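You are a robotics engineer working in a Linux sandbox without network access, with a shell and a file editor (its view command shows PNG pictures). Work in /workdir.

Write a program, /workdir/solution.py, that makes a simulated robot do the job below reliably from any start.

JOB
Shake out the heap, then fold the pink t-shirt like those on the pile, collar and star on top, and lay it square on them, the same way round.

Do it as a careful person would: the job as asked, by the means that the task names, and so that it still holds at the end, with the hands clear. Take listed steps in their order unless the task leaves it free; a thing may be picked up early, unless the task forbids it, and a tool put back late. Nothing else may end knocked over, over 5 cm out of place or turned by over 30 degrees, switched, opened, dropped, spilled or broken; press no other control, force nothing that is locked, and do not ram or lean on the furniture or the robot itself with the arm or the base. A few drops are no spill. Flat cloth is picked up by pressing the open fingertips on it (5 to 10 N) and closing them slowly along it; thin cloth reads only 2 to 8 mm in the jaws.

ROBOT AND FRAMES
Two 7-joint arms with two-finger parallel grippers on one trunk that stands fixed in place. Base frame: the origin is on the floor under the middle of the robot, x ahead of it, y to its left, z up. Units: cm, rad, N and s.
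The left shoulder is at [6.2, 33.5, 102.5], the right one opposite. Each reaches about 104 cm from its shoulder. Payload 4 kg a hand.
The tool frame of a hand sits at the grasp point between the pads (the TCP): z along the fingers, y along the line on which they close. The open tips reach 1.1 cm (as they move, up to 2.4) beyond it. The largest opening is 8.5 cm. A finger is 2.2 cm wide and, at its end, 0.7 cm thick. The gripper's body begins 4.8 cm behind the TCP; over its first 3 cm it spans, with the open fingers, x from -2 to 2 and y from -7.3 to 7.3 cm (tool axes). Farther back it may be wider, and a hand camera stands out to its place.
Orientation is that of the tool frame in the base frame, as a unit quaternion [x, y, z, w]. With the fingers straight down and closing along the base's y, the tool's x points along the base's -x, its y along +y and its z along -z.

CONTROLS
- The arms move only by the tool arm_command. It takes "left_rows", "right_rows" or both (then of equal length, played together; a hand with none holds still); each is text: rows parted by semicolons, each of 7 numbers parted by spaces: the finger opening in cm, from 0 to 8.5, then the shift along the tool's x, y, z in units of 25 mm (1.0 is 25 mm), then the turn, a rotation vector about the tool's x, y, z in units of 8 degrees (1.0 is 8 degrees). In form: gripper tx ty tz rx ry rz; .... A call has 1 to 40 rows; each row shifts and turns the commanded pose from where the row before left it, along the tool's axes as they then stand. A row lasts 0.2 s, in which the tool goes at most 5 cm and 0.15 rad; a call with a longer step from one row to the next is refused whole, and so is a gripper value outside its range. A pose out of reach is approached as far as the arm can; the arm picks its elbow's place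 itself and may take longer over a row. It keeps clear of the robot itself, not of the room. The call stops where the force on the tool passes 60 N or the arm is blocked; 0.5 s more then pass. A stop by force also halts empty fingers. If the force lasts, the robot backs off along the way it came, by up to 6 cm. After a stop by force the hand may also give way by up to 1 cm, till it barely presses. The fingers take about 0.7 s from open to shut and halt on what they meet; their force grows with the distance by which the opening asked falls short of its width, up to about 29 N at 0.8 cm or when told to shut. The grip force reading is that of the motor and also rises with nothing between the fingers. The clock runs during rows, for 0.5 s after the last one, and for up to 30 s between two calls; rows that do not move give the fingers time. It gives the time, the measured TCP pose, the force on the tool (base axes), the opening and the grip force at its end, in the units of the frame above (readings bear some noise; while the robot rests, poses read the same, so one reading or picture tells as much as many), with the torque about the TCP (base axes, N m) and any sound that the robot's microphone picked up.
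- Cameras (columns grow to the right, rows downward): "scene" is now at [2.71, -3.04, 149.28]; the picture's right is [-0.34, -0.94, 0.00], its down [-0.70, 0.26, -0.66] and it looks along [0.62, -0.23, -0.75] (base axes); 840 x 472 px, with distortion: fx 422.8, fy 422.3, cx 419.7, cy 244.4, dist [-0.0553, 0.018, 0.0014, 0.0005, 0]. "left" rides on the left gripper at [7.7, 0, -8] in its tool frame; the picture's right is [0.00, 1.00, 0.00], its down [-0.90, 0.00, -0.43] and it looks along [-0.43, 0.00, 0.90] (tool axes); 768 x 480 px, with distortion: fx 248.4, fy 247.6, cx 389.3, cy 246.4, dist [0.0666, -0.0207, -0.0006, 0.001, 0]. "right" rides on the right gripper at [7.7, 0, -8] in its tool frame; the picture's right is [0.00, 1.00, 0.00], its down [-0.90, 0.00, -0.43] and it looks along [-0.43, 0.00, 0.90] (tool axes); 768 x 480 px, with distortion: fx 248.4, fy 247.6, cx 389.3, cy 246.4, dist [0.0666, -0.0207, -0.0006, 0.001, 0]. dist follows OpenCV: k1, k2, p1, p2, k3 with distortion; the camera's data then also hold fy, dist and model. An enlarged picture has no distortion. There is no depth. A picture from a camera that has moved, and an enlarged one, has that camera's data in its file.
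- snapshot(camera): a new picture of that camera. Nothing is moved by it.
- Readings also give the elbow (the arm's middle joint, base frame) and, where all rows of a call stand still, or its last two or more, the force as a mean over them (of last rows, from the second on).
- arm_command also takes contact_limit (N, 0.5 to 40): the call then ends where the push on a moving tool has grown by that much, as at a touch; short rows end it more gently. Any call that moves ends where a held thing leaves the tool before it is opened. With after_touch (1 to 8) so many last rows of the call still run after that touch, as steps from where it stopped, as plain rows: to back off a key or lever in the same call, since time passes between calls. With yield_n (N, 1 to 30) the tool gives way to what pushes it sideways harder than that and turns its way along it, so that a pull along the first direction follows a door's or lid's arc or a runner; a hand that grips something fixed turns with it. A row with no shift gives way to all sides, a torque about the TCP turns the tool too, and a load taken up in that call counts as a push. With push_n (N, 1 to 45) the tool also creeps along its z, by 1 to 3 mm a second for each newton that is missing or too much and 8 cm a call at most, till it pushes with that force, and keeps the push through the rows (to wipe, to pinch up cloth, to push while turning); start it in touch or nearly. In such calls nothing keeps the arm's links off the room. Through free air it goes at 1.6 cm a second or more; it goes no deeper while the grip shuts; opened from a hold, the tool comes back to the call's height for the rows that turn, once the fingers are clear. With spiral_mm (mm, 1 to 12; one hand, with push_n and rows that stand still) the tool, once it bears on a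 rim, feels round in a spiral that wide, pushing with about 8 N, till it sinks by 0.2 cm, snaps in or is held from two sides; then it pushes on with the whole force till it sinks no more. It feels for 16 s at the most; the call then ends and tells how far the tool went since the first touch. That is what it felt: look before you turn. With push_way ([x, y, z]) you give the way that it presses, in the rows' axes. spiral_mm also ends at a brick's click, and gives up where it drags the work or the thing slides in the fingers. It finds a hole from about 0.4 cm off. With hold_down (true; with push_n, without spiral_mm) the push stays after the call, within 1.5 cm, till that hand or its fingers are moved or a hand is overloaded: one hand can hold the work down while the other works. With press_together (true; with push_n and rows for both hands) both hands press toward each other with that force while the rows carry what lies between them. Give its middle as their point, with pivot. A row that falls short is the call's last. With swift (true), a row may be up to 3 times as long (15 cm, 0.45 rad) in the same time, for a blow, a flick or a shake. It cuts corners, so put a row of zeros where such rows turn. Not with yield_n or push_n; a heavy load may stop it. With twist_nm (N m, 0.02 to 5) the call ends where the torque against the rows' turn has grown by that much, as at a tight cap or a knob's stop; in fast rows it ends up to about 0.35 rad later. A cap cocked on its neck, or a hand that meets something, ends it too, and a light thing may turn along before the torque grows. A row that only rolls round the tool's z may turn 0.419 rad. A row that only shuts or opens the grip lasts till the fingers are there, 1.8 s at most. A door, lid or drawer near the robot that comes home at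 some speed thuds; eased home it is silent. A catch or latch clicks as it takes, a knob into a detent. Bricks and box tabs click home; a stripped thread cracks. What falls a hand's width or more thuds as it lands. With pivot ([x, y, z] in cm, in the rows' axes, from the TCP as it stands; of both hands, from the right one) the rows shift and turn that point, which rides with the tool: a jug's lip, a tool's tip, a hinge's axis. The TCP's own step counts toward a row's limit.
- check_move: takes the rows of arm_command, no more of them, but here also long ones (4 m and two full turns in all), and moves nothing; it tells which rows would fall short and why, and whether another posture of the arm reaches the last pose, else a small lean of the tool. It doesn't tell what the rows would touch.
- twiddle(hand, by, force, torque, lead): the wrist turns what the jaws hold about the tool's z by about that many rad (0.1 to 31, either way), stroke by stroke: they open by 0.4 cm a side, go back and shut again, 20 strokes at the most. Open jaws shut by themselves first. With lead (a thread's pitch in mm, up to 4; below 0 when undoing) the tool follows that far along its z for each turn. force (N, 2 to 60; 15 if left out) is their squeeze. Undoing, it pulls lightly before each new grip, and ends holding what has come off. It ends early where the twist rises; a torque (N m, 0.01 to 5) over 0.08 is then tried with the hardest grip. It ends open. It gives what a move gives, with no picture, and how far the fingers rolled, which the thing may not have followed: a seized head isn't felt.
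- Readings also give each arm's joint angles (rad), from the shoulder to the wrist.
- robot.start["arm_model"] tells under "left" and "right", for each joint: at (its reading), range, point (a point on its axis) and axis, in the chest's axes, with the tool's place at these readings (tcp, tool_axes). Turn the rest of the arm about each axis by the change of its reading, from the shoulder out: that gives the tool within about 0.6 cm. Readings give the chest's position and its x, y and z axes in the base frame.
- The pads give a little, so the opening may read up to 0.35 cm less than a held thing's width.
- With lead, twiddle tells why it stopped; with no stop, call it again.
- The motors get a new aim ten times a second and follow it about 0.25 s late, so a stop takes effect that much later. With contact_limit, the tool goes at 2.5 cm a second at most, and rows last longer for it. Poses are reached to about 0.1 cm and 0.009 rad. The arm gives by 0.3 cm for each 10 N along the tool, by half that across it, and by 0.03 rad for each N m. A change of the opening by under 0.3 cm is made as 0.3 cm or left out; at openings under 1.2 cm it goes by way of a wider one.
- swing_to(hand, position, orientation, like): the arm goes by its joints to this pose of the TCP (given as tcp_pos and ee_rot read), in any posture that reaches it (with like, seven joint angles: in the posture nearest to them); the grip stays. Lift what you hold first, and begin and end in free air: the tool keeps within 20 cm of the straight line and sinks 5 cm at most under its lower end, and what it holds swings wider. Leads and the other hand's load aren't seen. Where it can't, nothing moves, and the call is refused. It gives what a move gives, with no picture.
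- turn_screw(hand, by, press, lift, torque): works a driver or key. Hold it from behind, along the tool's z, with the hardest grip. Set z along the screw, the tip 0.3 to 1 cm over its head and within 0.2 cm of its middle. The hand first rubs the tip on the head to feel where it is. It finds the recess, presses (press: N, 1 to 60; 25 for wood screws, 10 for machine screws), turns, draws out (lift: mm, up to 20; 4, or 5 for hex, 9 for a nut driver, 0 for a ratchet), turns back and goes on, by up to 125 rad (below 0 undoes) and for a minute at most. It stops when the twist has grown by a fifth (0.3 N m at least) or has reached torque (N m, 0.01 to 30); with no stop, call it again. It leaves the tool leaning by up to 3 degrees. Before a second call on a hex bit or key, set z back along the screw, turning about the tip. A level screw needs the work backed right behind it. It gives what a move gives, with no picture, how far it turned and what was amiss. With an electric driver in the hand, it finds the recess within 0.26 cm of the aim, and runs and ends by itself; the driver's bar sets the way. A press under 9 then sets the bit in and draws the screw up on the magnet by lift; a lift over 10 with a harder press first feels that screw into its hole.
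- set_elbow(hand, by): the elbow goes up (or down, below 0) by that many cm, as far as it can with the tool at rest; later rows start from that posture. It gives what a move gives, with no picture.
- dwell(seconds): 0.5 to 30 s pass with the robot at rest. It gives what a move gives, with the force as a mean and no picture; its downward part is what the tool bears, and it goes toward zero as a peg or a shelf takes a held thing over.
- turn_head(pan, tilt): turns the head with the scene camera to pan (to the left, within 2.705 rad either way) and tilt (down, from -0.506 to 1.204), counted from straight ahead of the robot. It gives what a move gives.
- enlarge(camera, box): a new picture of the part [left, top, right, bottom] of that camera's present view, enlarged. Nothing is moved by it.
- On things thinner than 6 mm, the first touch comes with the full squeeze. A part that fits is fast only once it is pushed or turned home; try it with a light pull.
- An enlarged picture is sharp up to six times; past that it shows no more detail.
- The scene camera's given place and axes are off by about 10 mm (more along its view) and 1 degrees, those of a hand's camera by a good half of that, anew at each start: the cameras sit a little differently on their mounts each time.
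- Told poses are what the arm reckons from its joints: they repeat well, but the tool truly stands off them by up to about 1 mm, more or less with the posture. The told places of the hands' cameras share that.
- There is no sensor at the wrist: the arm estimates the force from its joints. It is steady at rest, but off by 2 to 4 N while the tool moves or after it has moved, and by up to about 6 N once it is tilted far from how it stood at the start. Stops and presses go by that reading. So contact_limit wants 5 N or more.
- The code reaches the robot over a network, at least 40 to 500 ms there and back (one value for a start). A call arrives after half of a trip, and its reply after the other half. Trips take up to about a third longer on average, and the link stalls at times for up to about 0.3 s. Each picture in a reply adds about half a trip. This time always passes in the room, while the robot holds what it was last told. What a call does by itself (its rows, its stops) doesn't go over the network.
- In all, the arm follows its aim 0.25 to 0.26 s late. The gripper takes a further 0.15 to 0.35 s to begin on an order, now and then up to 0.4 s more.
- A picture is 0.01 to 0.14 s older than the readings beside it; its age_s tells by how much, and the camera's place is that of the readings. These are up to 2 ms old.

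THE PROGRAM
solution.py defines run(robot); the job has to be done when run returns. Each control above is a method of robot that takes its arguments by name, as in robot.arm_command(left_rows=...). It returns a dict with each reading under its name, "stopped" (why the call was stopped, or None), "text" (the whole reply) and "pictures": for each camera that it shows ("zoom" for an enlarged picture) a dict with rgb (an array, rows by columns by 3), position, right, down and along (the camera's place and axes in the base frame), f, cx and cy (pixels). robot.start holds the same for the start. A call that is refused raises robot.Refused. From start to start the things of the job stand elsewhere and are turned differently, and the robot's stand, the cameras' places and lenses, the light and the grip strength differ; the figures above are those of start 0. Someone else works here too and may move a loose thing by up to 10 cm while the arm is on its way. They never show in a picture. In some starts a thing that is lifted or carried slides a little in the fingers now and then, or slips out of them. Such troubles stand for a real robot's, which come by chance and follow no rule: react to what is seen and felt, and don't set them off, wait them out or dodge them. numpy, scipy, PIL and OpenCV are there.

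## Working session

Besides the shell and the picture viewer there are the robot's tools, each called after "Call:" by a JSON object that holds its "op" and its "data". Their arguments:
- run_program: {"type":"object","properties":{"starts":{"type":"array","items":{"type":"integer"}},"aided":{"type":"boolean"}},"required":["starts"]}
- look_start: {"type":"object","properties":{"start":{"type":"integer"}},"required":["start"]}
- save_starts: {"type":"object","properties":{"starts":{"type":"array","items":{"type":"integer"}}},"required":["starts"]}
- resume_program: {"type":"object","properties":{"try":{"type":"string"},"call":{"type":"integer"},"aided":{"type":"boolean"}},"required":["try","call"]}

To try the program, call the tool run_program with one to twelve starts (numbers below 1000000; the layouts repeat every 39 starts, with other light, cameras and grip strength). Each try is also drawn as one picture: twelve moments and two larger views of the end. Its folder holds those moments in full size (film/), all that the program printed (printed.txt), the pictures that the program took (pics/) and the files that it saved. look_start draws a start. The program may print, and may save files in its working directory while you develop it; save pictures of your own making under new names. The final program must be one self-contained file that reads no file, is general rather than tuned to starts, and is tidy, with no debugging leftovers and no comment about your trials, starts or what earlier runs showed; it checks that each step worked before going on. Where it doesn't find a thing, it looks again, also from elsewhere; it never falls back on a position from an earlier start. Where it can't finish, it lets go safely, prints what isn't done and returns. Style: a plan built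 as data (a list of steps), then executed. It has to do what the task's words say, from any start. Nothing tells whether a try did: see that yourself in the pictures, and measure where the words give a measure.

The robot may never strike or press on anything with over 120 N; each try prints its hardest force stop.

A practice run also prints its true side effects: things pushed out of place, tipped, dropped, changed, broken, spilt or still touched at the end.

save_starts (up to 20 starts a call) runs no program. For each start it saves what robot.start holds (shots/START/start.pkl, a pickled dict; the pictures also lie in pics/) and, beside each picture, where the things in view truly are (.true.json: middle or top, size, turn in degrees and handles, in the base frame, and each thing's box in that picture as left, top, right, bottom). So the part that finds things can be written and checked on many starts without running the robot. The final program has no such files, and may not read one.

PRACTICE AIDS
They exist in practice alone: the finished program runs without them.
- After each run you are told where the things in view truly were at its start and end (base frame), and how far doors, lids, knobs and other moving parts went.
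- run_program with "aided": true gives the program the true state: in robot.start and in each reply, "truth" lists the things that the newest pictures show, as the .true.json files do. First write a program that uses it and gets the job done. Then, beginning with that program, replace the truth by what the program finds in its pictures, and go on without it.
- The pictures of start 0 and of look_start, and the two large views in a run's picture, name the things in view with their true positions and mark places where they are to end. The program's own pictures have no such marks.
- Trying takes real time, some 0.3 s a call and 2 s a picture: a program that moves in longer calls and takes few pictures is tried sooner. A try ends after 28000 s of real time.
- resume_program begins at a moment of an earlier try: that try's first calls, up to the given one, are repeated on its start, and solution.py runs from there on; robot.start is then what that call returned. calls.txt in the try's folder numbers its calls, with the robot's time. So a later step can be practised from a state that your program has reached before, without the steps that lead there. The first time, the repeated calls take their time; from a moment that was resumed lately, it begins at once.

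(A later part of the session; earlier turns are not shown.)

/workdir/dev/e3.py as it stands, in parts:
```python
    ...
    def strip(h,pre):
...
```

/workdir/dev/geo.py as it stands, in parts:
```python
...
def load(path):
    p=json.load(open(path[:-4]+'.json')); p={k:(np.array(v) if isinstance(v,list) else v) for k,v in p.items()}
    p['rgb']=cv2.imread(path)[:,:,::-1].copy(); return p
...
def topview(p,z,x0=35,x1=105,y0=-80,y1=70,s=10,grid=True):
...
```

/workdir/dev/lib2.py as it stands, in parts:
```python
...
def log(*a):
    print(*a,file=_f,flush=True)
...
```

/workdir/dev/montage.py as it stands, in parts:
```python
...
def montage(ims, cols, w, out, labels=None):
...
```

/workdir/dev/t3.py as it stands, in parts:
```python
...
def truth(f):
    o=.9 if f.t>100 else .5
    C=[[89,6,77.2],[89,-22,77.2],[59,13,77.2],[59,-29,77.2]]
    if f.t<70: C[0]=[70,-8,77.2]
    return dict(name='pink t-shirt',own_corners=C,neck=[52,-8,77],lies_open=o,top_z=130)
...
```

View /workdir/runs/005_start1/film.png

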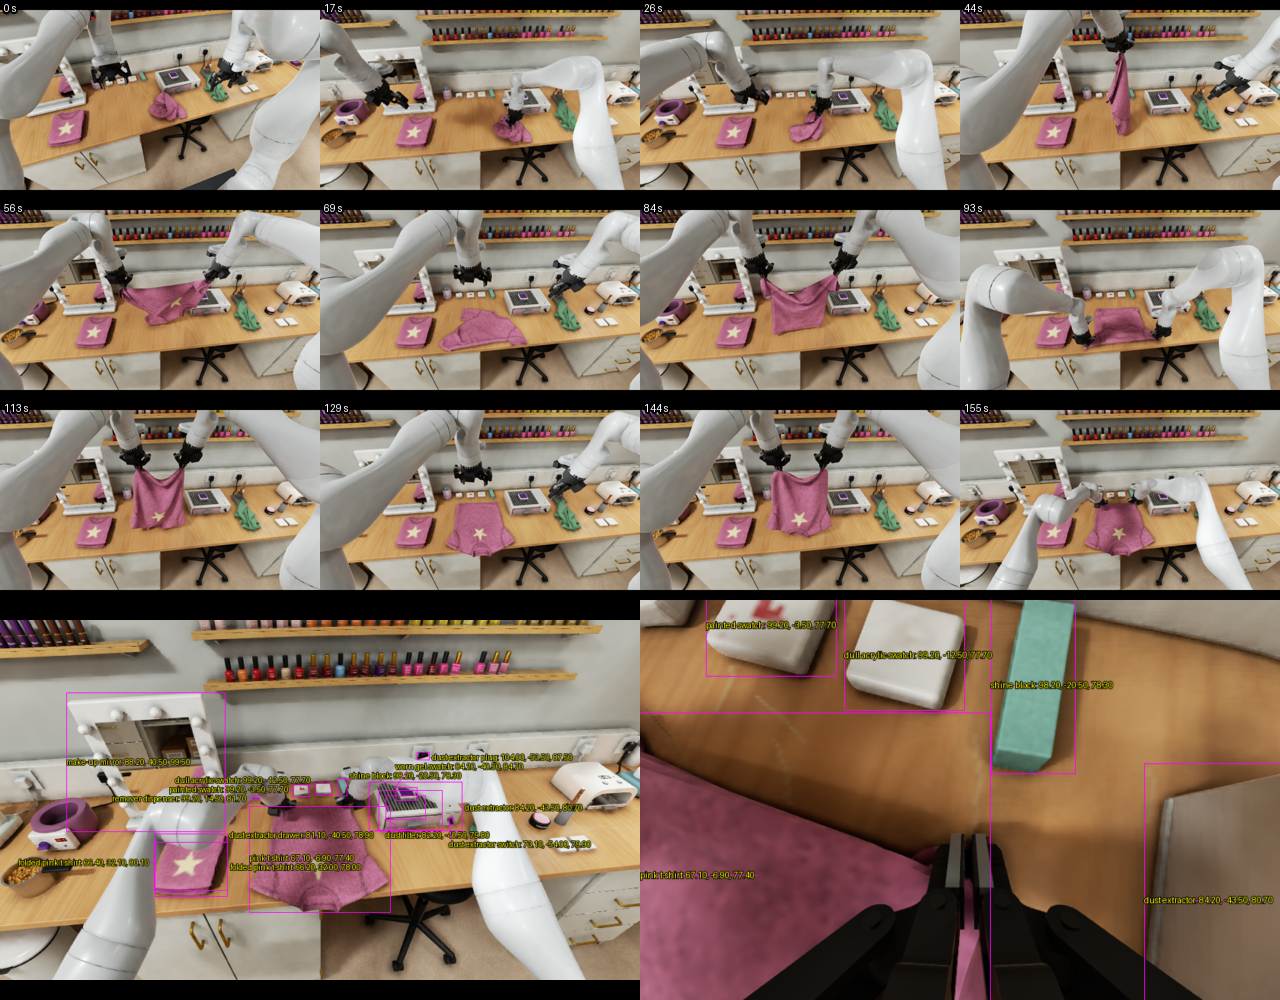

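```bash
cd /workdir && cat dev/geo.py dev/montage.py; ls runs/005_start1 runs/005_start1/pics | head -70; head -c 1500 runs/005_start1/calls.txt; grep -n "T " runs/005_start1/log.txt | head -50
```

```text
import numpy as np, cv2, json
def load(path):
    p=json.load(open(path[:-4]+'.json')); p={k:(np.array(v) if isinstance(v,list) else v) for k,v in p.items()}
    p['rgb']=cv2.imread(path)[:,:,::-1].copy(); return p
def project(p,P):
    P=np.asarray(P,float); d=P-p['position']
    z=d@p['along']; zz=np.where(z>1e-3,z,1e-3); x=d@p['right']/zz; y=d@p['down']/zz
    k=p.get('dist')
    r2=x*x+y*y
    bad=(z<=1e-3)|(r2>3.6)
    if k is not None:
        s=1+k[0]*r2+k[1]*r2*r2+k[4]*r2**3
        x,y=x*s+2*k[2]*x*y+k[3]*(r2+2*x*x), y*s+k[2]*(r2+2*y*y)+2*k[3]*x*y
    u=p['cx']+p['f']*x; v=p['cy']+p.get('fy',p['f'])*y
    return np.stack([np.where(bad,-1e4,u),np.where(bad,-1e4,v)],-1)
def topview(p,z,x0=35,x1=105,y0=-80,y1=70,s=10,grid=True):
    X,Y=np.meshgrid(x1-np.arange(int((x1-x0)*s))/s, y1-np.arange(int((y1-y0)*s))/s, indexing='ij')
    uv=project(p,np.stack([X,Y,np.full_like(X,z)],-1)).astype(np.float32)
    im=cv2.remap(p['rgb'],uv[...,0],uv[...,1],cv2.INTER_CUBIC)[:,:,::-1].copy()
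    if grid:
        for x in range(int(np.ceil(x0/10)*10),int(x1)+1,10):
            for y in range(int(np.ceil(y0/10)*10),int(y1)+1,10):
                cv2.drawMarker(im,(int((y1-y)*s),int((x1-x)*s)),(255,0,0),0,7)
            cv2.putText(im,str(x),(0,int((x1-x)*s)+5),0,0.5,(255,0,0),1)
        for y in range(int(np.ceil(y0/10)*10),int(y1)+1,10): cv2.putText(im,str(y),(int((y1-y)*s)-10,12),0,0.5,(255,0,0),1)
    return im
import sys, cv2, numpy as np
def montage(ims, cols, w, out, labels=None):
    t=[]
    for i,im in enumerate(ims):
        if isinstance(im,str): im=cv2.imread(im)
        h=int(im.shape[0]*w/im.shape[1]); im=cv2.resize(im,(w,h),interpolation=cv2.INTER_AREA)
        if labels: cv2.putText(im,str(labels[i]),(4,16),0,0.55,(0,0,0),3); cv2.putText(im,str(labels[i]),(4,16),0,0.55,(0,255,255),1)
        t.append(im)
    H=max(i.shape[0] for i in t)
    t=[np.pad(i,((0,H-i.shape[0]),(0,0),(0,0))) for i in t]
    while len(t)%cols: t.append(np.zeros_like(t[0]))
    cv2.imwrite(out,np.vstack([np.hstack(t[i:i+cols]) for i in range(0,len(t),cols)]))
if __name__=='__main__':
    out,cols,w=sys.argv[1],int(sys.argv[2]),int(sys.argv[3])
    fs=sys.argv[4:]
    montage(fs,cols,w,out,[f[-26:-4] for f in fs])
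runs/005_start1:
calls.txt
film
film.png
log.txt
pics
printed.txt
solution.py

runs/005_start1/pics:
000_left.json
000_left.png
000_right.json
000_right.png
000_scene.json
000_scene.png
003_left.json
003_left.png
004_right.json
004_right.png
007_left.json
007_left.png
008_right.json
008_right.png
009_scene.json
009_scene.png
014_right.json
014_right.png
016_scene.json
016_scene.png
018_left.json
018_left.png
019_scene.json
019_scene.png
023_left.json
023_left.png
027_scene.json
027_scene.png
029_right.json
029_right.png
030_scene.json
030_scene.png
034_right.json
034_right.png
036_scene.json
036_scene.png
039_scene.json
039_scene.png
041_scene.json
041_scene.png
043_left.json
043_left.png
044_scene.json
044_scene.png
048_left.json
048_left.png
049_right.json
049_right.png
051_scene.json
051_scene.png
055_scene.json
055_scene.png
057_scene.json
057_scene.png
059_left.json
059_left.png
060_scene.json
060_scene.png
064_left.json
064_left.png
1 1.2 s turn_head
2 3.1 s arm_command
3 3.2 s snapshot
4 3.3 s snapshot
5 5.3 s arm_command
6 5.4 s snapshot
7 5.5 s snapshot
8 5.6 s snapshot
9 7.1 s arm_command
10 8.7 s arm_command
11 17.1 s arm_command
12 17.2 s snapshot
13 22.1 s arm_command
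14 22.2 s snapshot
15 25.2 s arm_command
16 25.3 s snapshot
17 25.5 s snapshot
18 28.2 s arm_command
19 36.8 s arm_command
20 36.9 s snapshot
21 39.1 s arm_command
22 43.8 s arm_command
23 43.9 s snapshot
24 47.9 s arm_command
25 48.0 s snapshot
26 48.1 s snapshot
27 50.2 s arm_command
28 53.2 s arm_command
29 53.2 s snapshot
30 55.9 s arm_command
31 56.0 s snapshot
32 58.3 s arm_command
33 60.6 s arm_command
34 60.7 s snapshot
35 64.9 s arm_command
36 65.0 s snapshot
37 69.2 s arm_command
38 69.3 s snapshot
39 69.5 s snapshot
40 72.3 s arm_command
41 80.9 s arm_command
42 81.0 s snapshot
43 81.2 s snapshot
44 83.7 s arm_command
45 83.8 s snapshot
46 86.5 s arm_command
47 88.9 s arm_command
48 89.0 s snapshot
49 93.2 s arm_command
50 93.3 s snapshot
51 97.1 s arm_command
52 97.2 s snapshot
53 97.3 s snapshot
54 100.2 s arm_command
55 110.0 s arm_command
56 110.1 s snapshot
57 110.2 s snapshot
58 113.3 s arm_command
59 113.4 s snapshot
60 116.2 s arm_command
61 118.6 s arm_command
62 118.7 s snapshot
63 123.5 s arm_command
64 123.6 s snapshot
65 128.4 s arm_command
66 128.5 s snapshot
67 128.7 s snapshot
68 131.6 s arm_command
69 141.0 s arm_command
70 141.0 s snapshot
71 141.2 s snapshot
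72 143.7 s arm_command
73 143.8 s snapshot
74 4:  T 3 left [[60.8, -28.5, 77.1], [65.7, -25.2, 77.1], [69.1, -23.1, 77.2], [53.6, -32.5, 77.1]] [72.0, -28.0, 77.3] 0.24 84.6
5:  T 4 right [[60.8, -28.5, 77.1], [65.7, -25.2, 77.1], [69.1, -23.1, 77.2], [53.6, -32.5, 77.1]] [72.0, -28.0, 77.3] 0.24 84.6
7:  T 6 left [[60.8, -28.5, 77.1], [65.7, -25.2, 77.1], [69.1, -23.1, 77.2], [53.6, -32.5, 77.1]] [72.0, -28.0, 77.3] 0.24 84.6
8:  T 7 right [[60.8, -28.5, 77.1], [65.7, -25.2, 77.1], [69.1, -23.1, 77.2], [53.6, -32.5, 77.1]] [72.0, -28.0, 77.3] 0.24 84.6
9:  T 8 scene [[60.8, -28.5, 77.1], [65.7, -25.2, 77.1], [69.1, -23.1, 77.2], [53.6, -32.5, 77.1]] [72.0, -28.0, 77.3] 0.24 84.6
15:  T 12 right [[60.9, -28.1, 77.1], [65.5, -24.6, 77.1], [68.9, -22.4, 77.3], [53.6, -32.5, 77.1]] [72.1, -27.4, 77.3] 0.25 84.2
17:  T 14 scene [[62.1, -9.3, 100.9], [64.7, -5.7, 101.2], [63.1, -3.7, 123.0], [68.2, -10.2, 105.6]] [70.8, 0.2, 121.7] 0.14 130.2
20:  T 16 left [[60.0, -4.0, 77.3], [65.0, -2.9, 77.2], [62.0, -13.4, 84.4], [65.6, -13.6, 77.1]] [69.6, -12.7, 79.9] 0.19 91.5
21:  T 17 scene [[60.0, -4.0, 77.3], [65.0, -2.9, 77.2], [62.0, -13.4, 84.4], [65.6, -13.6, 77.1]] [69.6, -12.7, 79.9] 0.19 91.5
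26:  T 20 left [[60.6, -3.9, 77.1], [64.1, -2.6, 77.1], [62.6, -13.0, 84.3], [65.7, -13.6, 77.1]] [69.8, -12.8, 79.9] 0.18 91.5
29:  T 23 scene [[59.6, -0.5, 103.1], [62.7, -5.5, 122.2], [68.4, -6.9, 91.0], [57.3, -7.2, 80.5]] [66.6, -6.4, 85.1] 0.11 127.3
32:  T 25 right [[56.1, 9.7, 77.2], [59.0, 21.8, 86.4], [70.4, -0.8, 77.1], [57.7, -21.7, 77.5]] [67.5, -14.9, 77.4] 0.39 91.1
33:  T 26 scene [[56.1, 9.7, 77.2], [59.1, 21.9, 86.4], [70.4, -0.8, 77.1], [57.7, -21.7, 77.5]] [67.5, -14.8, 77.4] 0.39 91.1
38:  T 29 right [[56.1, 9.7, 77.2], [59.0, 21.8, 86.4], [70.4, -0.8, 77.1], [57.9, -21.6, 78.1]] [67.5, -14.9, 77.4] 0.38 91.1
40:  T 31 scene [[61.8, -5.0, 91.2], [61.3, 11.7, 106.5], [67.6, -1.8, 77.8], [61.9, -32.7, 109.7]] [66.9, -24.9, 89.3] 0.19 111.6
44:  T 34 scene [[62.0, -6.1, 94.5], [61.3, 13.0, 106.3], [67.6, -1.9, 80.2], [62.1, -34.9, 110.3]] [68.7, -24.7, 91.4] 0.19 111.7
47:  T 36 scene [[67.5, -4.6, 77.2], [53.9, 13.4, 77.1], [83.9, 0.6, 78.0], [51.1, -34.8, 78.3]] [74.5, -23.3, 77.2] 0.71 79.4
49:  T 38 left [[67.1, -3.4, 77.2], [56.3, 17.4, 78.0], [83.5, 1.6, 77.9], [50.9, -33.7, 77.8]] [74.3, -22.1, 77.2] 0.71 80.0
50:  T 39 scene [[67.1, -3.4, 77.2], [56.3, 17.4, 78.0], [83.5, 1.6, 77.9], [50.9, -33.7, 77.8]] [74.3, -22.1, 77.2] 0.71 80.0
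56:  T 42 left [[67.3, -3.3, 77.2], [55.3, 17.1, 78.0], [82.5, 0.4, 77.2], [51.9, -33.0, 77.1]] [74.1, -21.9, 77.3] 0.71 79.8
57:  T 43 right [[67.3, -3.3, 77.2], [55.3, 17.1, 78.0], [82.5, 0.4, 77.2], [51.9, -33.0, 77.1]] [74.1, -21.9, 77.3] 0.71 79.8
59:  T 45 scene [[63.3, -21.1, 80.9], [60.1, 9.3, 80.6], [65.3, 9.0, 114.9], [64.9, -26.0, 113.5]] [71.9, -6.4, 100.5] 0.25 115.8
63:  T 48 scene [[63.2, -21.8, 83.1], [63.1, 7.6, 81.7], [65.2, 12.9, 115.1], [65.3, -29.6, 113.7]] [70.8, -7.5, 104.8] 0.25 116.1
66:  T 50 scene [[82.1, -22.7, 77.5], [82.2, 7.7, 77.9], [54.2, 13.0, 77.3], [54.6, -29.8, 77.1]] [64.9, -7.6, 78.3] 0.68 79.7
68:  T 52 left [[82.1, -22.7, 77.5], [82.1, 7.8, 77.8], [53.1, 13.8, 78.7], [54.4, -29.8, 77.7]] [65.1, -7.6, 78.0] 0.67 80.0
69:  T 53 scene [[82.1, -22.7, 77.5], [82.1, 7.8, 77.8], [53.1, 13.8, 78.7], [54.4, -29.8, 77.7]] [65.1, -7.6, 78.0] 0.67 80.0
75:  T 56 left [[82.6, -21.5, 77.1], [82.0, 6.8, 77.1], [53.1, 13.8, 78.7], [54.5, -29.8, 77.8]] [65.1, -7.6, 77.9] 0.67 80.0
76:  T 57 right [[82.6, -21.5, 77.1], [82.0, 6.8, 77.1], [53.1, 13.8, 78.7], [54.5, -29.8, 77.8]] [65.1, -7.6, 77.9] 0.67 80.0
78:  T 59 scene [[66.1, -18.3, 118.6], [65.5, 2.2, 118.5], [66.0, 7.4, 86.9], [67.1, -18.8, 84.3]] [65.2, -5.0, 78.0] 0.14 120.6
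82:  T 62 scene [[66.0, -21.8, 118.8], [65.3, 5.5, 118.5], [64.1, 8.8, 86.7], [65.3, -21.1, 84.4]] [62.4, -5.5, 79.0] 0.15 120.8
85:  T 64 scene [[88.9, -22.0, 77.6], [88.9, 5.3, 77.1], [53.3, 9.9, 77.3], [51.8, -22.9, 77.2]] [47.8, -6.2, 74.0] 0.88 79.1
87:  T 66 left [[88.9, -22.8, 77.2], [88.8, 5.6, 77.2], [53.4, 9.9, 77.3], [51.9, -22.9, 77.2]] [47.7, -6.2, 74.2] 0.89 78.9
88:  T 67 scene [[88.9, -22.8, 77.2], [88.8, 5.6, 77.2], [53.4, 9.9, 77.3], [51.9, -22.9, 77.2]] [47.7, -6.2, 74.2] 0.89 78.9
94:  T 70 left [[89.1, -21.6, 77.2], [89.2, 5.2, 77.1], [53.7, 9.8, 77.4], [52.0, -22.9, 77.2]] [47.8, -6.2, 74.4] 0.88 79.0
95:  T 71 right [[89.1, -21.6, 77.2], [89.2, 5.2, 77.1], [53.7, 9.8, 77.4], [52.0, -22.9, 77.2]] [47.8, -6.2, 74.4] 0.88 79.0
97:  T 73 scene [[65.7, -18.3, 118.3], [65.6, 2.0, 116.3], [62.7, 8.4, 86.7], [61.5, -22.3, 84.6]] [58.5, -5.5, 78.9] 0.19 120.2
101:  T 76 scene [[65.8, -20.2, 118.7], [66.2, 4.2, 117.0], [62.6, 7.8, 86.2], [63.0, -23.4, 85.3]] [63.7, -7.0, 79.4] 0.13 120.6
104:  T 78 scene [[89.3, -20.3, 77.7], [89.8, 4.0, 77.2], [54.2, 10.1, 77.4], [52.2, -23.2, 77.1]] [47.9, -5.6, 74.8] 0.86 79.3
```

```bash
cd /workdir && cat > dev/data.py <<'E'
import re,glob,os,json,numpy as np,sys
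sys.path.insert(0,'/workdir/dev')
from geo import *
def entries(run):
    """pictures in order with truth and the log lines that follow"""
    pics=sorted(f for f in glob.glob(run+'/pics/*.png') if not os.path.basename(f).startswith('000'))
    out=[];i=0
    for ln in open(run+'/log.txt'):
        m=re.match(r'  T (\d+) (\w+) (\[\[.*\]\]) (\[.*\]) (\S+) (\S+)',ln)
        if m:
            while i<len(pics) and not (pics[i].endswith(m[2]+'.png') or 'zoom' in pics[i]): i+=1
            out.append(dict(call=int(m[1]),cam=m[2],C=np.array(json.loads(m[3])),N=np.array(json.loads(m[4])),open=float(m[5]),top=float(m[6]),file=pics[i],after=[])); i+=1
        elif out: out[-1]['after'].append(ln.strip())
    return out
def surveys(run):
    E=entries(run)
    return [E[i-1] for i,e in enumerate(E) if any(a.startswith('STATE') for a in e['after'])]
def marked(e,z=77.5,s=6,box=(42,98,-42,26)):
    p=load(e['file']); im=topview(p,z,*box,s=s,grid=False)
    for k,q in enumerate(list(e['C'])+[e['N']]):
        c=(int((box[3]-q[1])*s),int((box[1]-q[0])*s)); cv2.circle(im,c,4,[(255,0,0),(255,0,0),(0,255,0),(0,255,0),(0,255,255)][k],-1 if q[2]>77.45 else 1)
    return im
E
python3 - <<'E'
import sys; sys.path.insert(0,'dev')
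from data import *; from montage import montage
ims=[];lab=[]
for s in range(12):
    for k,e in enumerate(surveys(f'runs/005_start{s}')):
        ims.append(marked(e,s=5)); lab.append(f"{s}.{k} c{e['call']} {e['open']}")
print(len(ims))
montage(ims[:18],5,340,'view/a.png',lab[:18]); montage(ims[18:],5,340,'view/b.png',lab[18:])
E
```

```text
36
```

View /workdir/view/a.png

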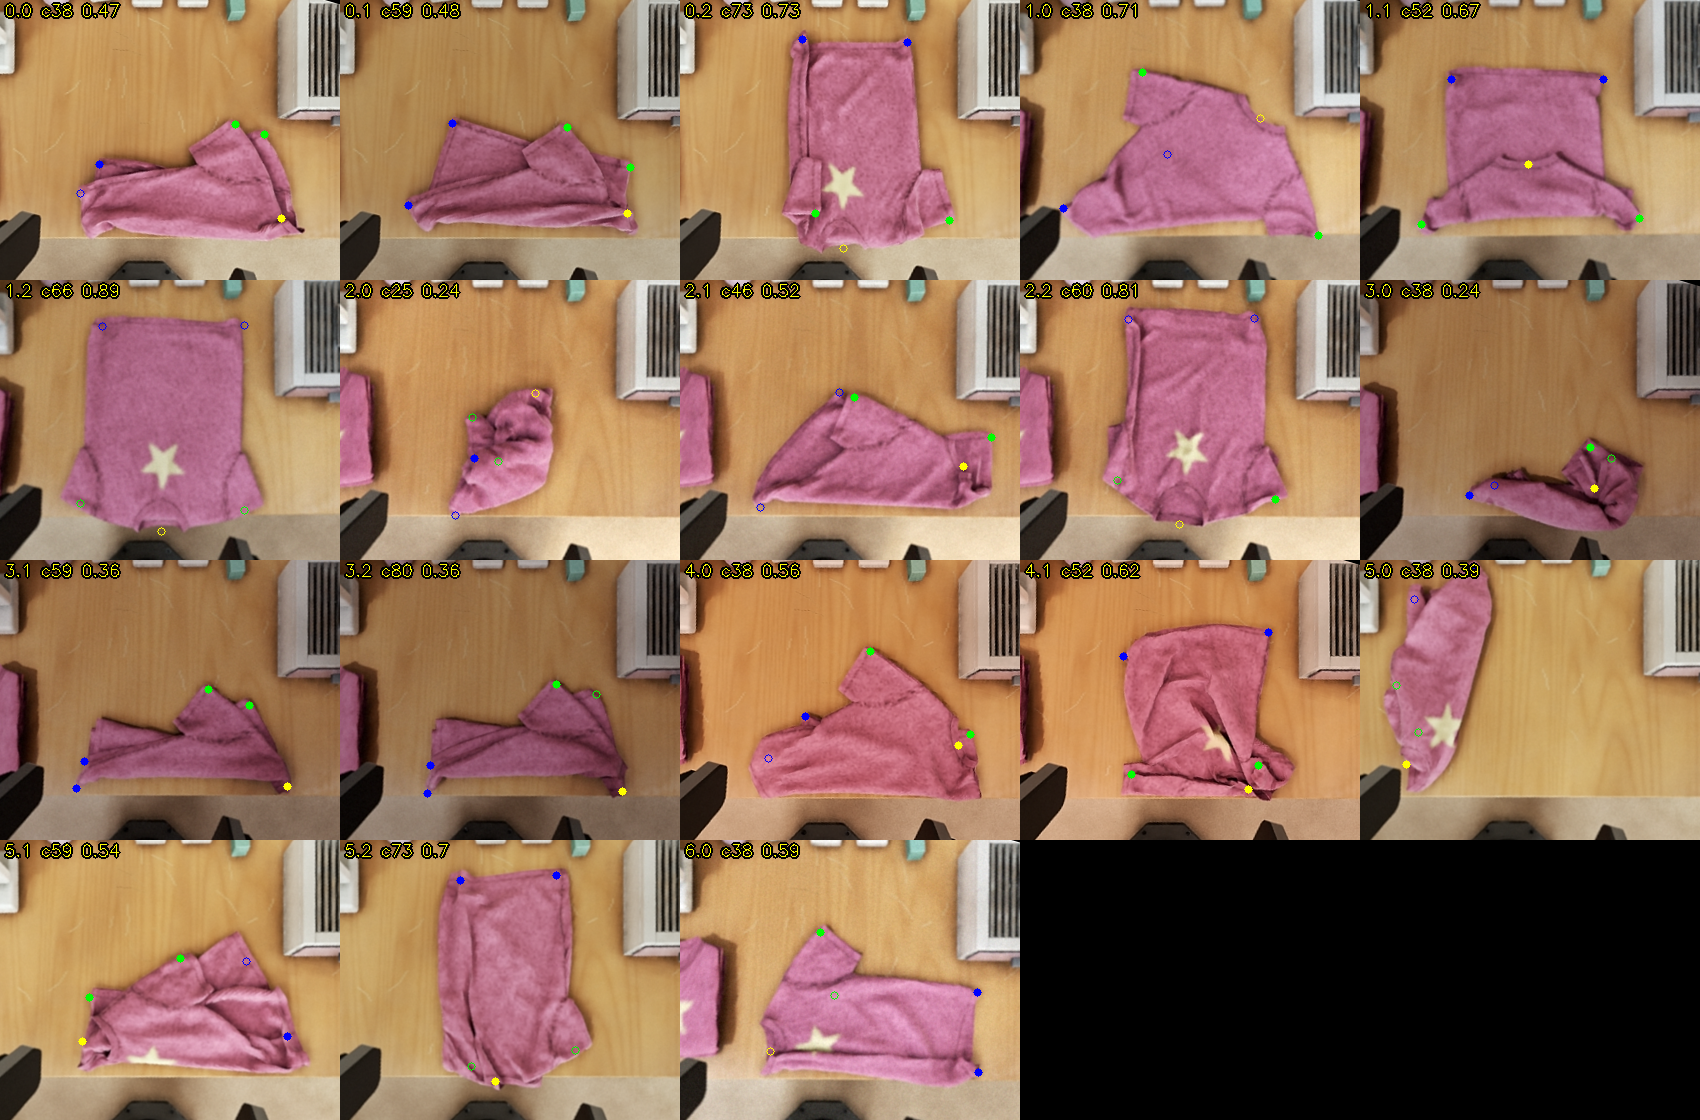

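View /workdir/view/b.png

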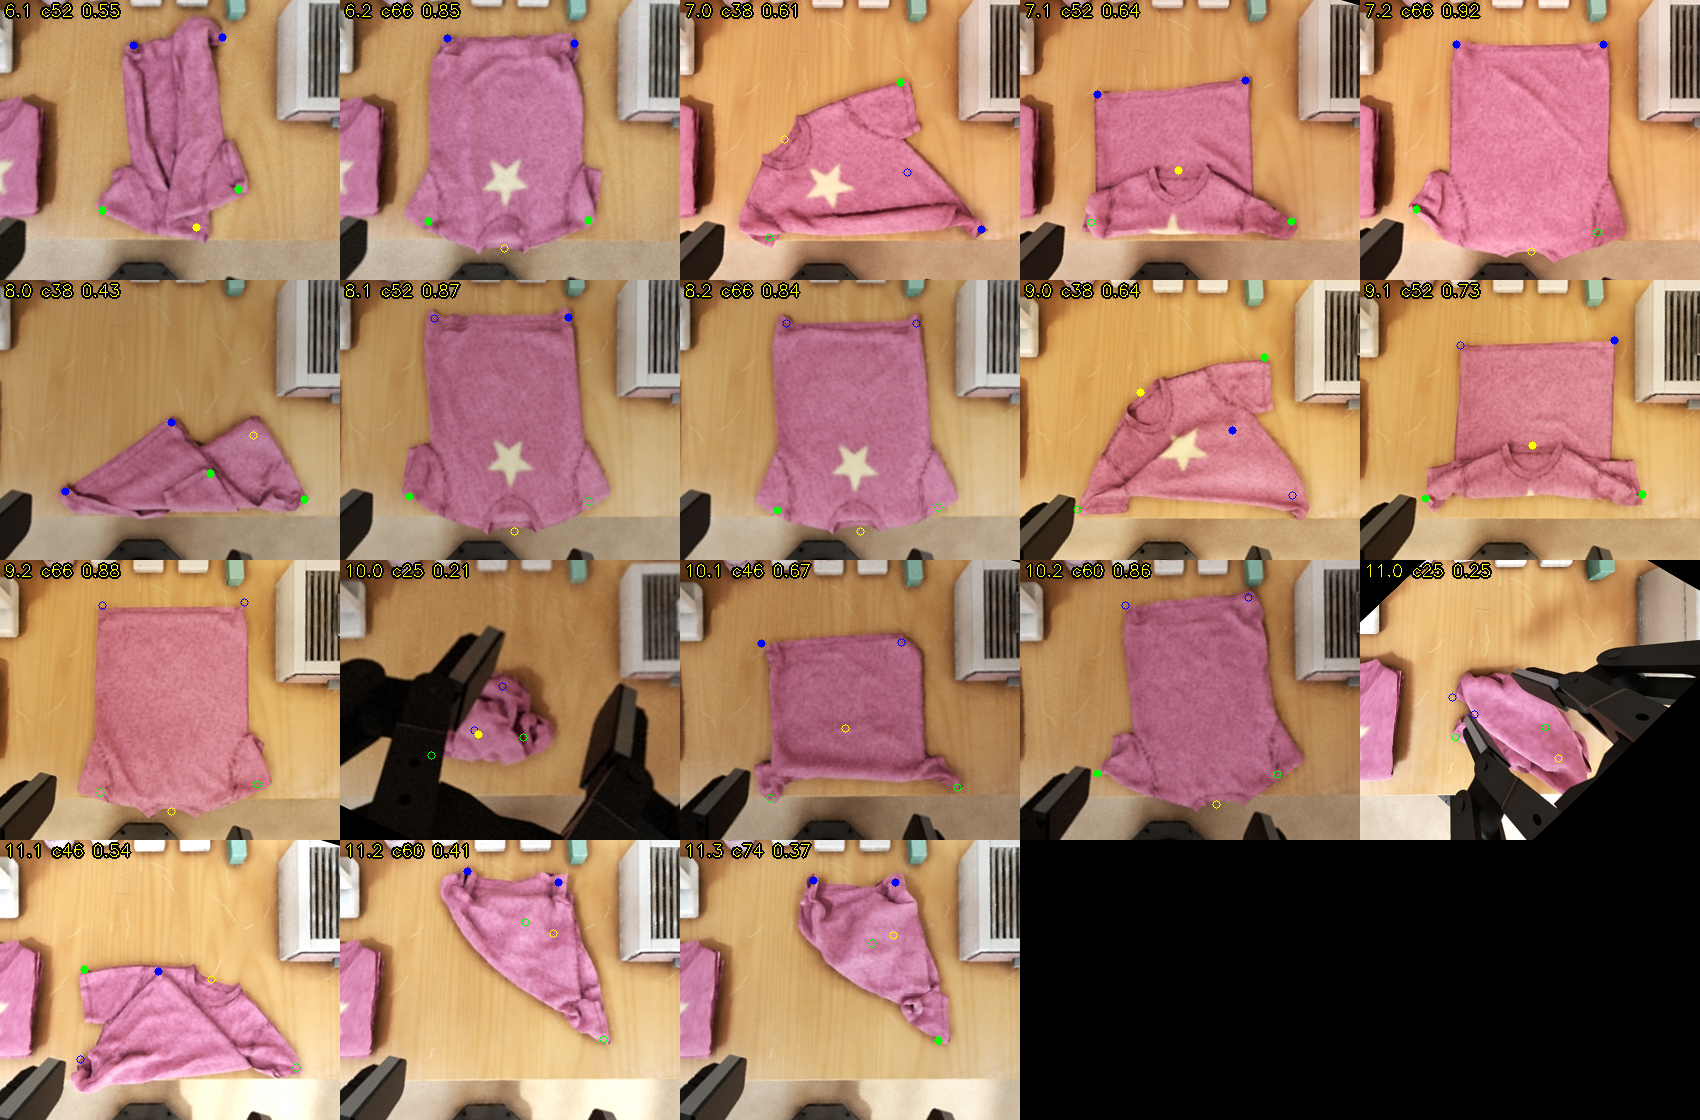

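```bash
cd /workdir
for s in 7 8 9; do echo == $s; grep -E "^(#|pinch)" runs/005_start$s/log.txt | sed -n '1,200p' | awk '{print}' | sed -E 's/(l|r):\[[^]]*\]//g' | cut -c1-130 | sed -n '4,30p'; done
```

```text
== 7
#9 t=8.0 real=2   g8.51 F[-0.1, 0.1, -0.7]  g4.05 F[-0.1, -0.6, 1.8]
pinch {'right': ([62.3, -24.2], 20, 0)}
#10 t=9.7 real=26   g4.05 F[1.3, -1.9, 4.4]
#11 t=18.2 real=166   g0.59 F[1.2, -1.5, 2.3]
#13 t=23.5 real=111   g8.51 F[-1.4, -0.7, 1.3]  g0.53 F[1.7, -0.3, -1.4]
#15 t=27.1 real=62   g8.51 F[-2.3, -0.3, -0.5]  g0.53 F[0.8, 1.6, 0.1]
pinch {'left': ([65.0, 9.3], -98, 10)}
#18 t=30.6 real=50   g4.99 F[-2.0, -1.4, 6.4]
#19 t=35.1 real=95   g0.48 F[-1.0, 0.7, 6.6]
#21 t=37.7 real=49   g4.51 F[0.7, -0.3, 0.4]
#22 t=42.9 real=117   g0.44 F[-0.1, 0.4, -2.5]  g4.51 F[1.6, -0.6, -0.9]
#24 t=47.1 real=73   g0.44 F[-1.8, 0.5, 0.5]  g8.47 F[0.1, -0.3, 0.0]
pinch {'right': ([64.9, -21.3], 85, 10)}
#27 t=50.0 real=41   g5.08 F[1.7, 0.5, 6.4]
#28 t=54.0 real=79   g0.35 F[3.1, 0.3, 5.7]
#30 t=56.7 real=55   g0.44 F[-1.7, 0.5, 0.8]  g0.35 F[0.5, -1.3, -0.7]
#32 t=59.6 real=42 stopped in row 5 (right hand): the force on the tool changed by as much as was asked; the commanded pose now li
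#33 t=62.7 real=41   g0.44 F[-1.1, -0.6, -0.4]  g0.35 F[2.0, 0.1, -1.2]
#35 t=66.9 real=57   g0.44 F[0.0, -0.2, 1.9]  g0.35 F[1.8, -1.2, 3.3]
#37 t=70.4 real=42   g8.47 F[-0.9, 0.7, -0.1]  g4.51 F[2.3, -1.8, -0.3]
pinch {'left': ([52.9, 8.5], 50, 0), 'right': ([79.4, -17.4], 50, 15)}
#40 t=74.9 real=34   g4.25 F[-1.2, 1.4, 8.9]  g4.93 F[0.5, 0.0, 3.3]
#41 t=84.6 real=197   g0.84 F[2.9, -2.8, 14.1]  g0.33 F[0.6, 1.5, 3.9]
#44 t=88.0 real=45   g0.73 F[-1.1, 1.5, -1.0]  g0.33 F[1.3, -0.5, 0.1]
#46 t=90.4 real=27 stopped in row 4 (left hand): the force on the tool changed by as much as was asked; the commanded pose now lie
#47 t=92.9 real=30   g0.73 F[-1.6, 0.8, -1.2]  g0.33 F[1.4, 1.0, -0.2]
#49 t=97.4 real=64   g0.73 F[3.1, 0.2, 8.2]  g0.33 F[4.2, 1.2, 6.6]
== 8
#9 t=7.7 real=2   g8.52 F[1.5, -1.0, 1.8]  g4.04 F[1.9, -0.1, 0.7]
pinch {'right': ([62.6, -27.1], 20, 0)}
#10 t=9.3 real=15   g4.04 F[1.6, -0.2, 1.6]
#11 t=18.1 real=199   g0.76 F[1.3, 0.1, 0.4]
#13 t=23.2 real=110   g8.52 F[1.9, -0.4, 1.2]  g0.72 F[1.3, -0.4, 0.6]
#15 t=26.9 real=76   g8.52 F[1.2, -1.5, 0.5]  g0.72 F[0.9, -0.6, 0.1]
pinch {'left': ([66.1, 2.9], 59, -10)}
#18 t=30.1 real=58   g4.0 F[1.3, -0.4, 3.5]
#19 t=38.5 real=190   g0.56 F[0.2, 1.4, 4.9]
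#21 t=40.9 real=46   g4.52 F[0.9, 0.0, 0.6]
#22 t=45.5 real=104   g0.32 F[1.0, -2.3, 1.0]  g4.52 F[-0.6, -1.6, 1.0]
#24 t=49.6 real=63   g0.32 F[-0.2, -0.1, 0.1]  g8.52 F[0.9, -0.1, 0.9]
pinch {'right': ([70.3, -17.1], -49, -10)}
#27 t=52.8 real=47   g4.0 F[0.7, -0.1, 4.6]
#28 t=61.4 real=178   g0.52 F[-0.1, -0.4, 4.8]
#30 t=64.8 real=45   g0.32 F[0.5, -0.4, 0.6]  g0.32 F[1.0, -0.3, 1.6]
#32 t=67.8 real=35 stopped in row 5 (left hand): the force on the tool changed by as much as was asked; the commanded pose now lie
#33 t=70.0 real=29   g0.32 F[1.6, -2.7, 1.7]  g0.32 F[-0.3, 0.3, 1.4]
#35 t=73.6 real=56   g0.28 F[2.8, -0.9, 4.0]  g0.32 F[1.8, 1.5, 4.1]
#37 t=77.9 real=71   g8.48 F[1.4, -2.0, -0.4]  g4.56 F[0.5, -1.0, 1.6]
pinch {'left': ([54.9, 10.8], 33, 0), 'right': ([67.3, -8.0], 33, 0)}
#40 t=81.5 real=16   g4.0 F[1.2, 0.4, 4.0]  g3.72 F[0.6, 0.2, 5.1]
#41 t=90.1 real=111   g0.6 F[1.9, -2.3, 3.4]  g0.48 F[0.2, 0.8, 6.1]
#44 t=92.7 real=28   g0.48 F[1.2, -2.1, -0.7]  g0.44 F[0.3, -0.9, 0.4]
#46 t=94.8 real=20 stopped in row 4 (left hand): the force on the tool changed by as much as was asked; the commanded pose now lie
#47 t=97.3 real=26   g0.48 F[0.2, -2.1, 0.2]  g0.44 F[0.3, 1.6, -0.5]
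#49 t=102.2 real=59   g0.48 F[-0.7, -1.0, 2.7]  g0.44 F[0.5, -0.3, 2.9]
== 9
#9 t=8.1 real=2   g8.51 F[0.6, -1.1, 0.4]  g3.95 F[-4.6, 0.7, 1.0]
pinch {'right': ([61.4, -24.3], 20, 0)}
#10 t=9.7 real=28   g3.95 F[-1.3, 0.8, 2.6]
#11 t=13.7 real=104   g0.47 F[-0.3, 1.1, 2.0]
#13 t=18.6 real=140   g8.51 F[-0.9, 0.0, -0.9]  g0.47 F[-2.0, -1.4, -1.8]
#15 t=22.6 real=108   g8.51 F[-0.2, -1.3, 0.2]  g0.47 F[-1.5, -1.4, 0.8]
pinch {'left': ([57.6, 6.6], -59, 10)}
#18 t=25.2 real=47   g3.0 F[-0.8, 0.9, 1.5]
#19 t=29.1 real=92   g0.32 F[-1.4, 1.0, 6.6]
#21 t=32.2 real=53   g4.48 F[-1.6, 0.7, 1.3]
#22 t=36.4 real=105   g0.32 F[2.6, -0.9, -0.7]  g4.48 F[-1.2, 0.4, 0.2]
#24 t=40.6 real=68   g0.32 F[0.1, -0.9, -0.5]  g8.51 F[-2.4, 0.0, -2.6]
pinch {'right': ([63.9, -22.4], 73, 10)}
#27 t=43.1 real=34   g3.04 F[-2.7, 1.0, 4.4]
#28 t=51.7 real=155   g0.55 F[-0.3, 0.0, 7.0]
#30 t=54.8 real=55   g0.32 F[-0.2, -1.3, -0.6]  g0.21 F[1.8, 0.9, 0.1]
#32 t=57.5 real=36 stopped in row 5 (right hand): the force on the tool changed by as much as was asked; the commanded pose now li
#33 t=59.8 real=23   g0.32 F[1.3, -1.8, -0.1]  g0.21 F[-1.2, 3.1, -1.3]
#35 t=63.8 real=43   g0.32 F[2.1, -1.4, 2.3]  g0.21 F[0.9, 2.6, 4.0]
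#37 t=67.3 real=23   g8.51 F[-0.1, -1.0, 0.5]  g4.52 F[-1.3, -0.5, -0.3]
pinch {'left': ([53.2, 12.4], 39, 0), 'right': ([80.6, -21.7], 39, 15)}
#40 t=70.5 real=11   g2.96 F[-0.3, 0.8, 4.2]  g3.04 F[-2.6, 0.5, 3.8]
#41 t=79.1 real=102   g0.29 F[0.1, -1.3, 7.3]  g0.21 F[-0.2, 0.0, 6.2]
#44 t=81.9 real=39   g0.25 F[1.1, -1.0, -0.8]  g0.21 F[-1.4, 1.3, -1.4]
#46 t=84.8 real=47   g0.25 F[0.8, -2.0, -0.3]  g0.21 F[-2.3, 0.4, 0.4]
#47 t=87.2 real=50   g0.25 F[1.5, 0.0, 1.1]  g0.21 F[-1.1, 0.0, -0.2]
#49 t=91.5 real=87   g0.25 F[0.4, -0.1, 2.7]  g0.21 F[0.7, 0.4, 0.9]
```

```bash
cd /workdir && for s in 2 10 11; do echo == $s; grep -E "^(#|pinch|   SHORT)" runs/005_start$s/log.txt | sed -n '8,17p' | cut -c1-330; done; echo == 6;  grep -E "^(#|pinch|   SHORT)" runs/005_start6/log.txt | sed -n '20,28p' | cut -c1-420
```

```text
== 2
#13 t=28.3 real=114  l:[49.99, 31.97, 112.02] g8.52 F[1.1, -2.9, -0.4] r:[63.47, -8.15, 129.55] g0.55 F[-0.2, 0.0, -0.7]
#15 t=33.0 real=70  l:[54.94, 13.07, 109.98] g8.52 F[0.0, -0.7, -0.8] r:[63.32, -15.21, 91.46] g0.55 F[0.8, -1.1, -0.8]
pinch {'left': ([68.1, 5.2], -113, 10)}
#18 t=38.0 real=64  l:[67.96, 4.51, 79.73] g4.01 F[-0.3, -0.5, 6.1]
#19 t=46.7 real=204  l:[67.89, 4.62, 79.88] g0.72 F[0.1, -0.2, 6.0]
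#21 t=49.8 real=61  r:[63.28, -15.25, 92.96] g4.49 F[-0.5, -0.6, 0.0]
#22 t=56.0 real=130 stopped in row 13 (left hand): the held thing left the tool; the commanded pose is now the measured one l:[63.52, -7.87, 120.26] g0.0 F[0.8, -1.4, 1.0] r:[49.88, -47.97, 111.93] g4.49 F[0.4, 0.5, -0.2]
   SHORT left 9.2 [ 63.2  -7.6 129.5] [0.888, 0.531, 0.45, 0.883, -0.157, 1.105, -0.112] 
#24 t=60.9 real=5  l:[57.08, -4.07, 116.92] g8.47 F[1.5, -1.0, -0.5] r:[51.99, -40.1, 112.0] g4.49 F[-0.3, -0.4, -0.6]
pinch {'left': ([52.9, 2.1], -41, 0)}
== 10
#13 t=23.9 real=105  l:[50.06, 31.98, 112.01] g8.51 F[-1.1, 0.7, -1.2] r:[63.74, -8.12, 129.46] g0.69 F[-0.2, -1.0, -1.2]
#15 t=27.9 real=79  l:[54.91, 13.17, 110.05] g8.51 F[-0.3, -1.5, 0.3] r:[63.25, -9.4, 91.54] g0.69 F[-0.5, 0.7, -0.5]
pinch {'left': ([61.3, 6.3], -63, 10)}
#18 t=30.5 real=46  l:[61.73, 5.64, 79.6] g3.99 F[-1.6, -0.6, 5.9]
#19 t=39.0 real=204  l:[61.79, 5.71, 79.79] g0.56 F[1.1, 0.3, 9.4]
#21 t=42.2 real=63  r:[63.16, -9.51, 92.91] g4.49 F[0.4, -0.4, 0.5]
#22 t=46.7 real=122 stopped in row 15 (left hand): the held thing left the tool; the commanded pose is now the measured one l:[62.49, -6.12, 134.27] g0.0 F[-4.2, 2.2, 6.2] r:[50.02, -47.92, 112.18] g4.49 F[-0.7, 0.0, 0.1]
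   SHORT left 5.1 [ 63.2  -7.6 129.5] [0.892, 0.449, 0.496, 0.679, -0.157, 1.204, -0.126] 
#24 t=51.2 real=14  l:[63.03, -7.15, 137.72] g4.52 F[0.3, -0.6, 0.6] r:[52.13, -40.1, 111.76] g4.49 F[2.2, -0.6, -0.6]
   SHORT left 21.8 [ 57.  -4. 117.] [0.7, 0.681, 0.469, 0.03, -0.286, 1.618, -0.175] 
== 11
#13 t=23.2 real=113  l:[50.0, 31.99, 111.94] g8.53 F[-2.0, 0.6, 1.4] r:[63.69, -8.31, 129.62] g0.75 F[-3.1, -1.2, 0.8]
#15 t=27.5 real=87  l:[55.0, 13.07, 110.11] g8.53 F[-0.1, 1.1, 1.0] r:[63.33, -8.89, 91.48] g0.75 F[-1.3, -0.2, 0.8]
pinch {'left': ([72.7, 4.2], 44, 15)}
#18 t=31.1 real=57  l:[73.0, 4.49, 86.54] g5.04 F[0.2, 1.6, -0.7]
   SHORT left 7.2 [73.1  4.6 79.3] [0.714, 1.258, 1.122, 0.506, -0.81, 1.503, -1.026] 
#19 t=32.4 real=24  l:[73.0, 4.5, 86.33] g4.63 F[0.6, 1.1, -0.2]
   SHORT left 6.5 [73.   4.5 79.8] [0.716, 1.26, 1.122, 0.511, -0.81, 1.499, -1.025] 
#21 t=34.9 real=28  r:[63.33, -8.87, 91.7] g4.55 F[-0.5, -0.6, 0.0]
   SHORT right 1.3 [63.3 -8.9 93. ] [0.302, 0.792, -0.202, 1.105, 0.159, 1.169, -0.058] 
#22 t=36.3 real=4  l:[72.97, 4.53, 89.37] g0.0 F[0.0, 1.2, 0.2] r:[63.33, -8.87, 91.68] g4.55 F[-0.7, -0.8, -0.1]
== 6
#30 t=63.2 real=48  l:[63.88, 8.27, 112.67] g0.24 F[-0.2, -4.6, -1.3] r:[64.03, -30.34, 112.41] g0.48 F[-0.7, 5.5, -1.6]
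#32 t=64.8 real=18 stopped in row 3 (left hand): the force on the tool changed by as much as was asked; the commanded pose now lies on the row's line, as far along as the tool got l:[63.75, 8.81, 112.65] g0.24 F[-0.1, -6.0, -0.1] r:[64.05, -30.92, 112.51] g0.53 F[1.7, 6.7, -0.7]
#33 t=67.1 real=26  l:[64.17, 8.2, 112.74] g0.24 F[0.4, -3.4, -1.8] r:[64.06, -30.21, 112.51] g0.48 F[0.6, 3.7, -1.1]
#35 t=70.7 real=44  l:[53.78, 7.93, 80.06] g0.24 F[1.8, -1.7, 5.0] r:[54.07, -29.74, 80.43] g0.48 F[4.2, 1.7, 11.4]
#37 t=76.1 real=60  l:[57.36, -3.89, 116.46] g8.47 F[-0.8, -0.3, 0.8] r:[52.2, -39.83, 111.32] g4.49 F[-0.5, 0.5, 1.3]
pinch {'left': ([66.4, -31.4], -55, 35), 'right': ([52.3, -31.5], 91, 0)}
#40 t=78.9 real=11  l:[66.67, -30.8, 79.75] g4.05 F[4.1, 4.6, 1.7] r:[52.12, -31.64, 79.37] g4.16 F[-4.0, -1.7, 5.5]
#41 t=85.0 real=86  l:[66.48, -32.01, 79.66] g0.24 F[-2.8, 0.0, 9.0] r:[52.59, -31.39, 79.61] g0.55 F[3.6, 1.3, 7.4]
   SHORT left 1.2 [ 66.7 -30.8  79.8] [0.775, 1.312, -0.021, 0.536, -0.155, 0.682, 0.288] 
```

```bash
cd /workdir && ls runs/005_start2/film; python3 - <<'E'
import sys; sys.path.insert(0,'dev')
from data import *; from montage import montage
ims=[];lab=[]
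for s in (2,10,11,5):
    E=entries(f'runs/005_start{s}')
    for e in E:
        if (16<=e['call']<=26 and s!=5 and e['call'] not in (16,25)) or (s==5 and e['call'] in (29,31,34,36)): ims.append(e['file']); lab.append(f"{s} c{e['call']} {e['cam']}")
print(lab)
montage(ims,4,420,'view/a.png',lab)
E
```

```text
00_0s.png
01_23s.png
02_29s.png
03_56s.png
04_74s.png
05_84s.png
06_97s.png
07_113s.png
08_132s.png
09_150s.png
10_166s.png
11_179s.png
['2 c17 scene', '2 c20 left', '2 c23 scene', '2 c26 scene', '10 c17 scene', '10 c20 left', '10 c23 scene', '10 c26 scene', '11 c17 scene', '11 c20 left', '11 c23 scene', '11 c26 scene', '5 c29 right', '5 c31 scene', '5 c34 scene', '5 c36 scene']
```

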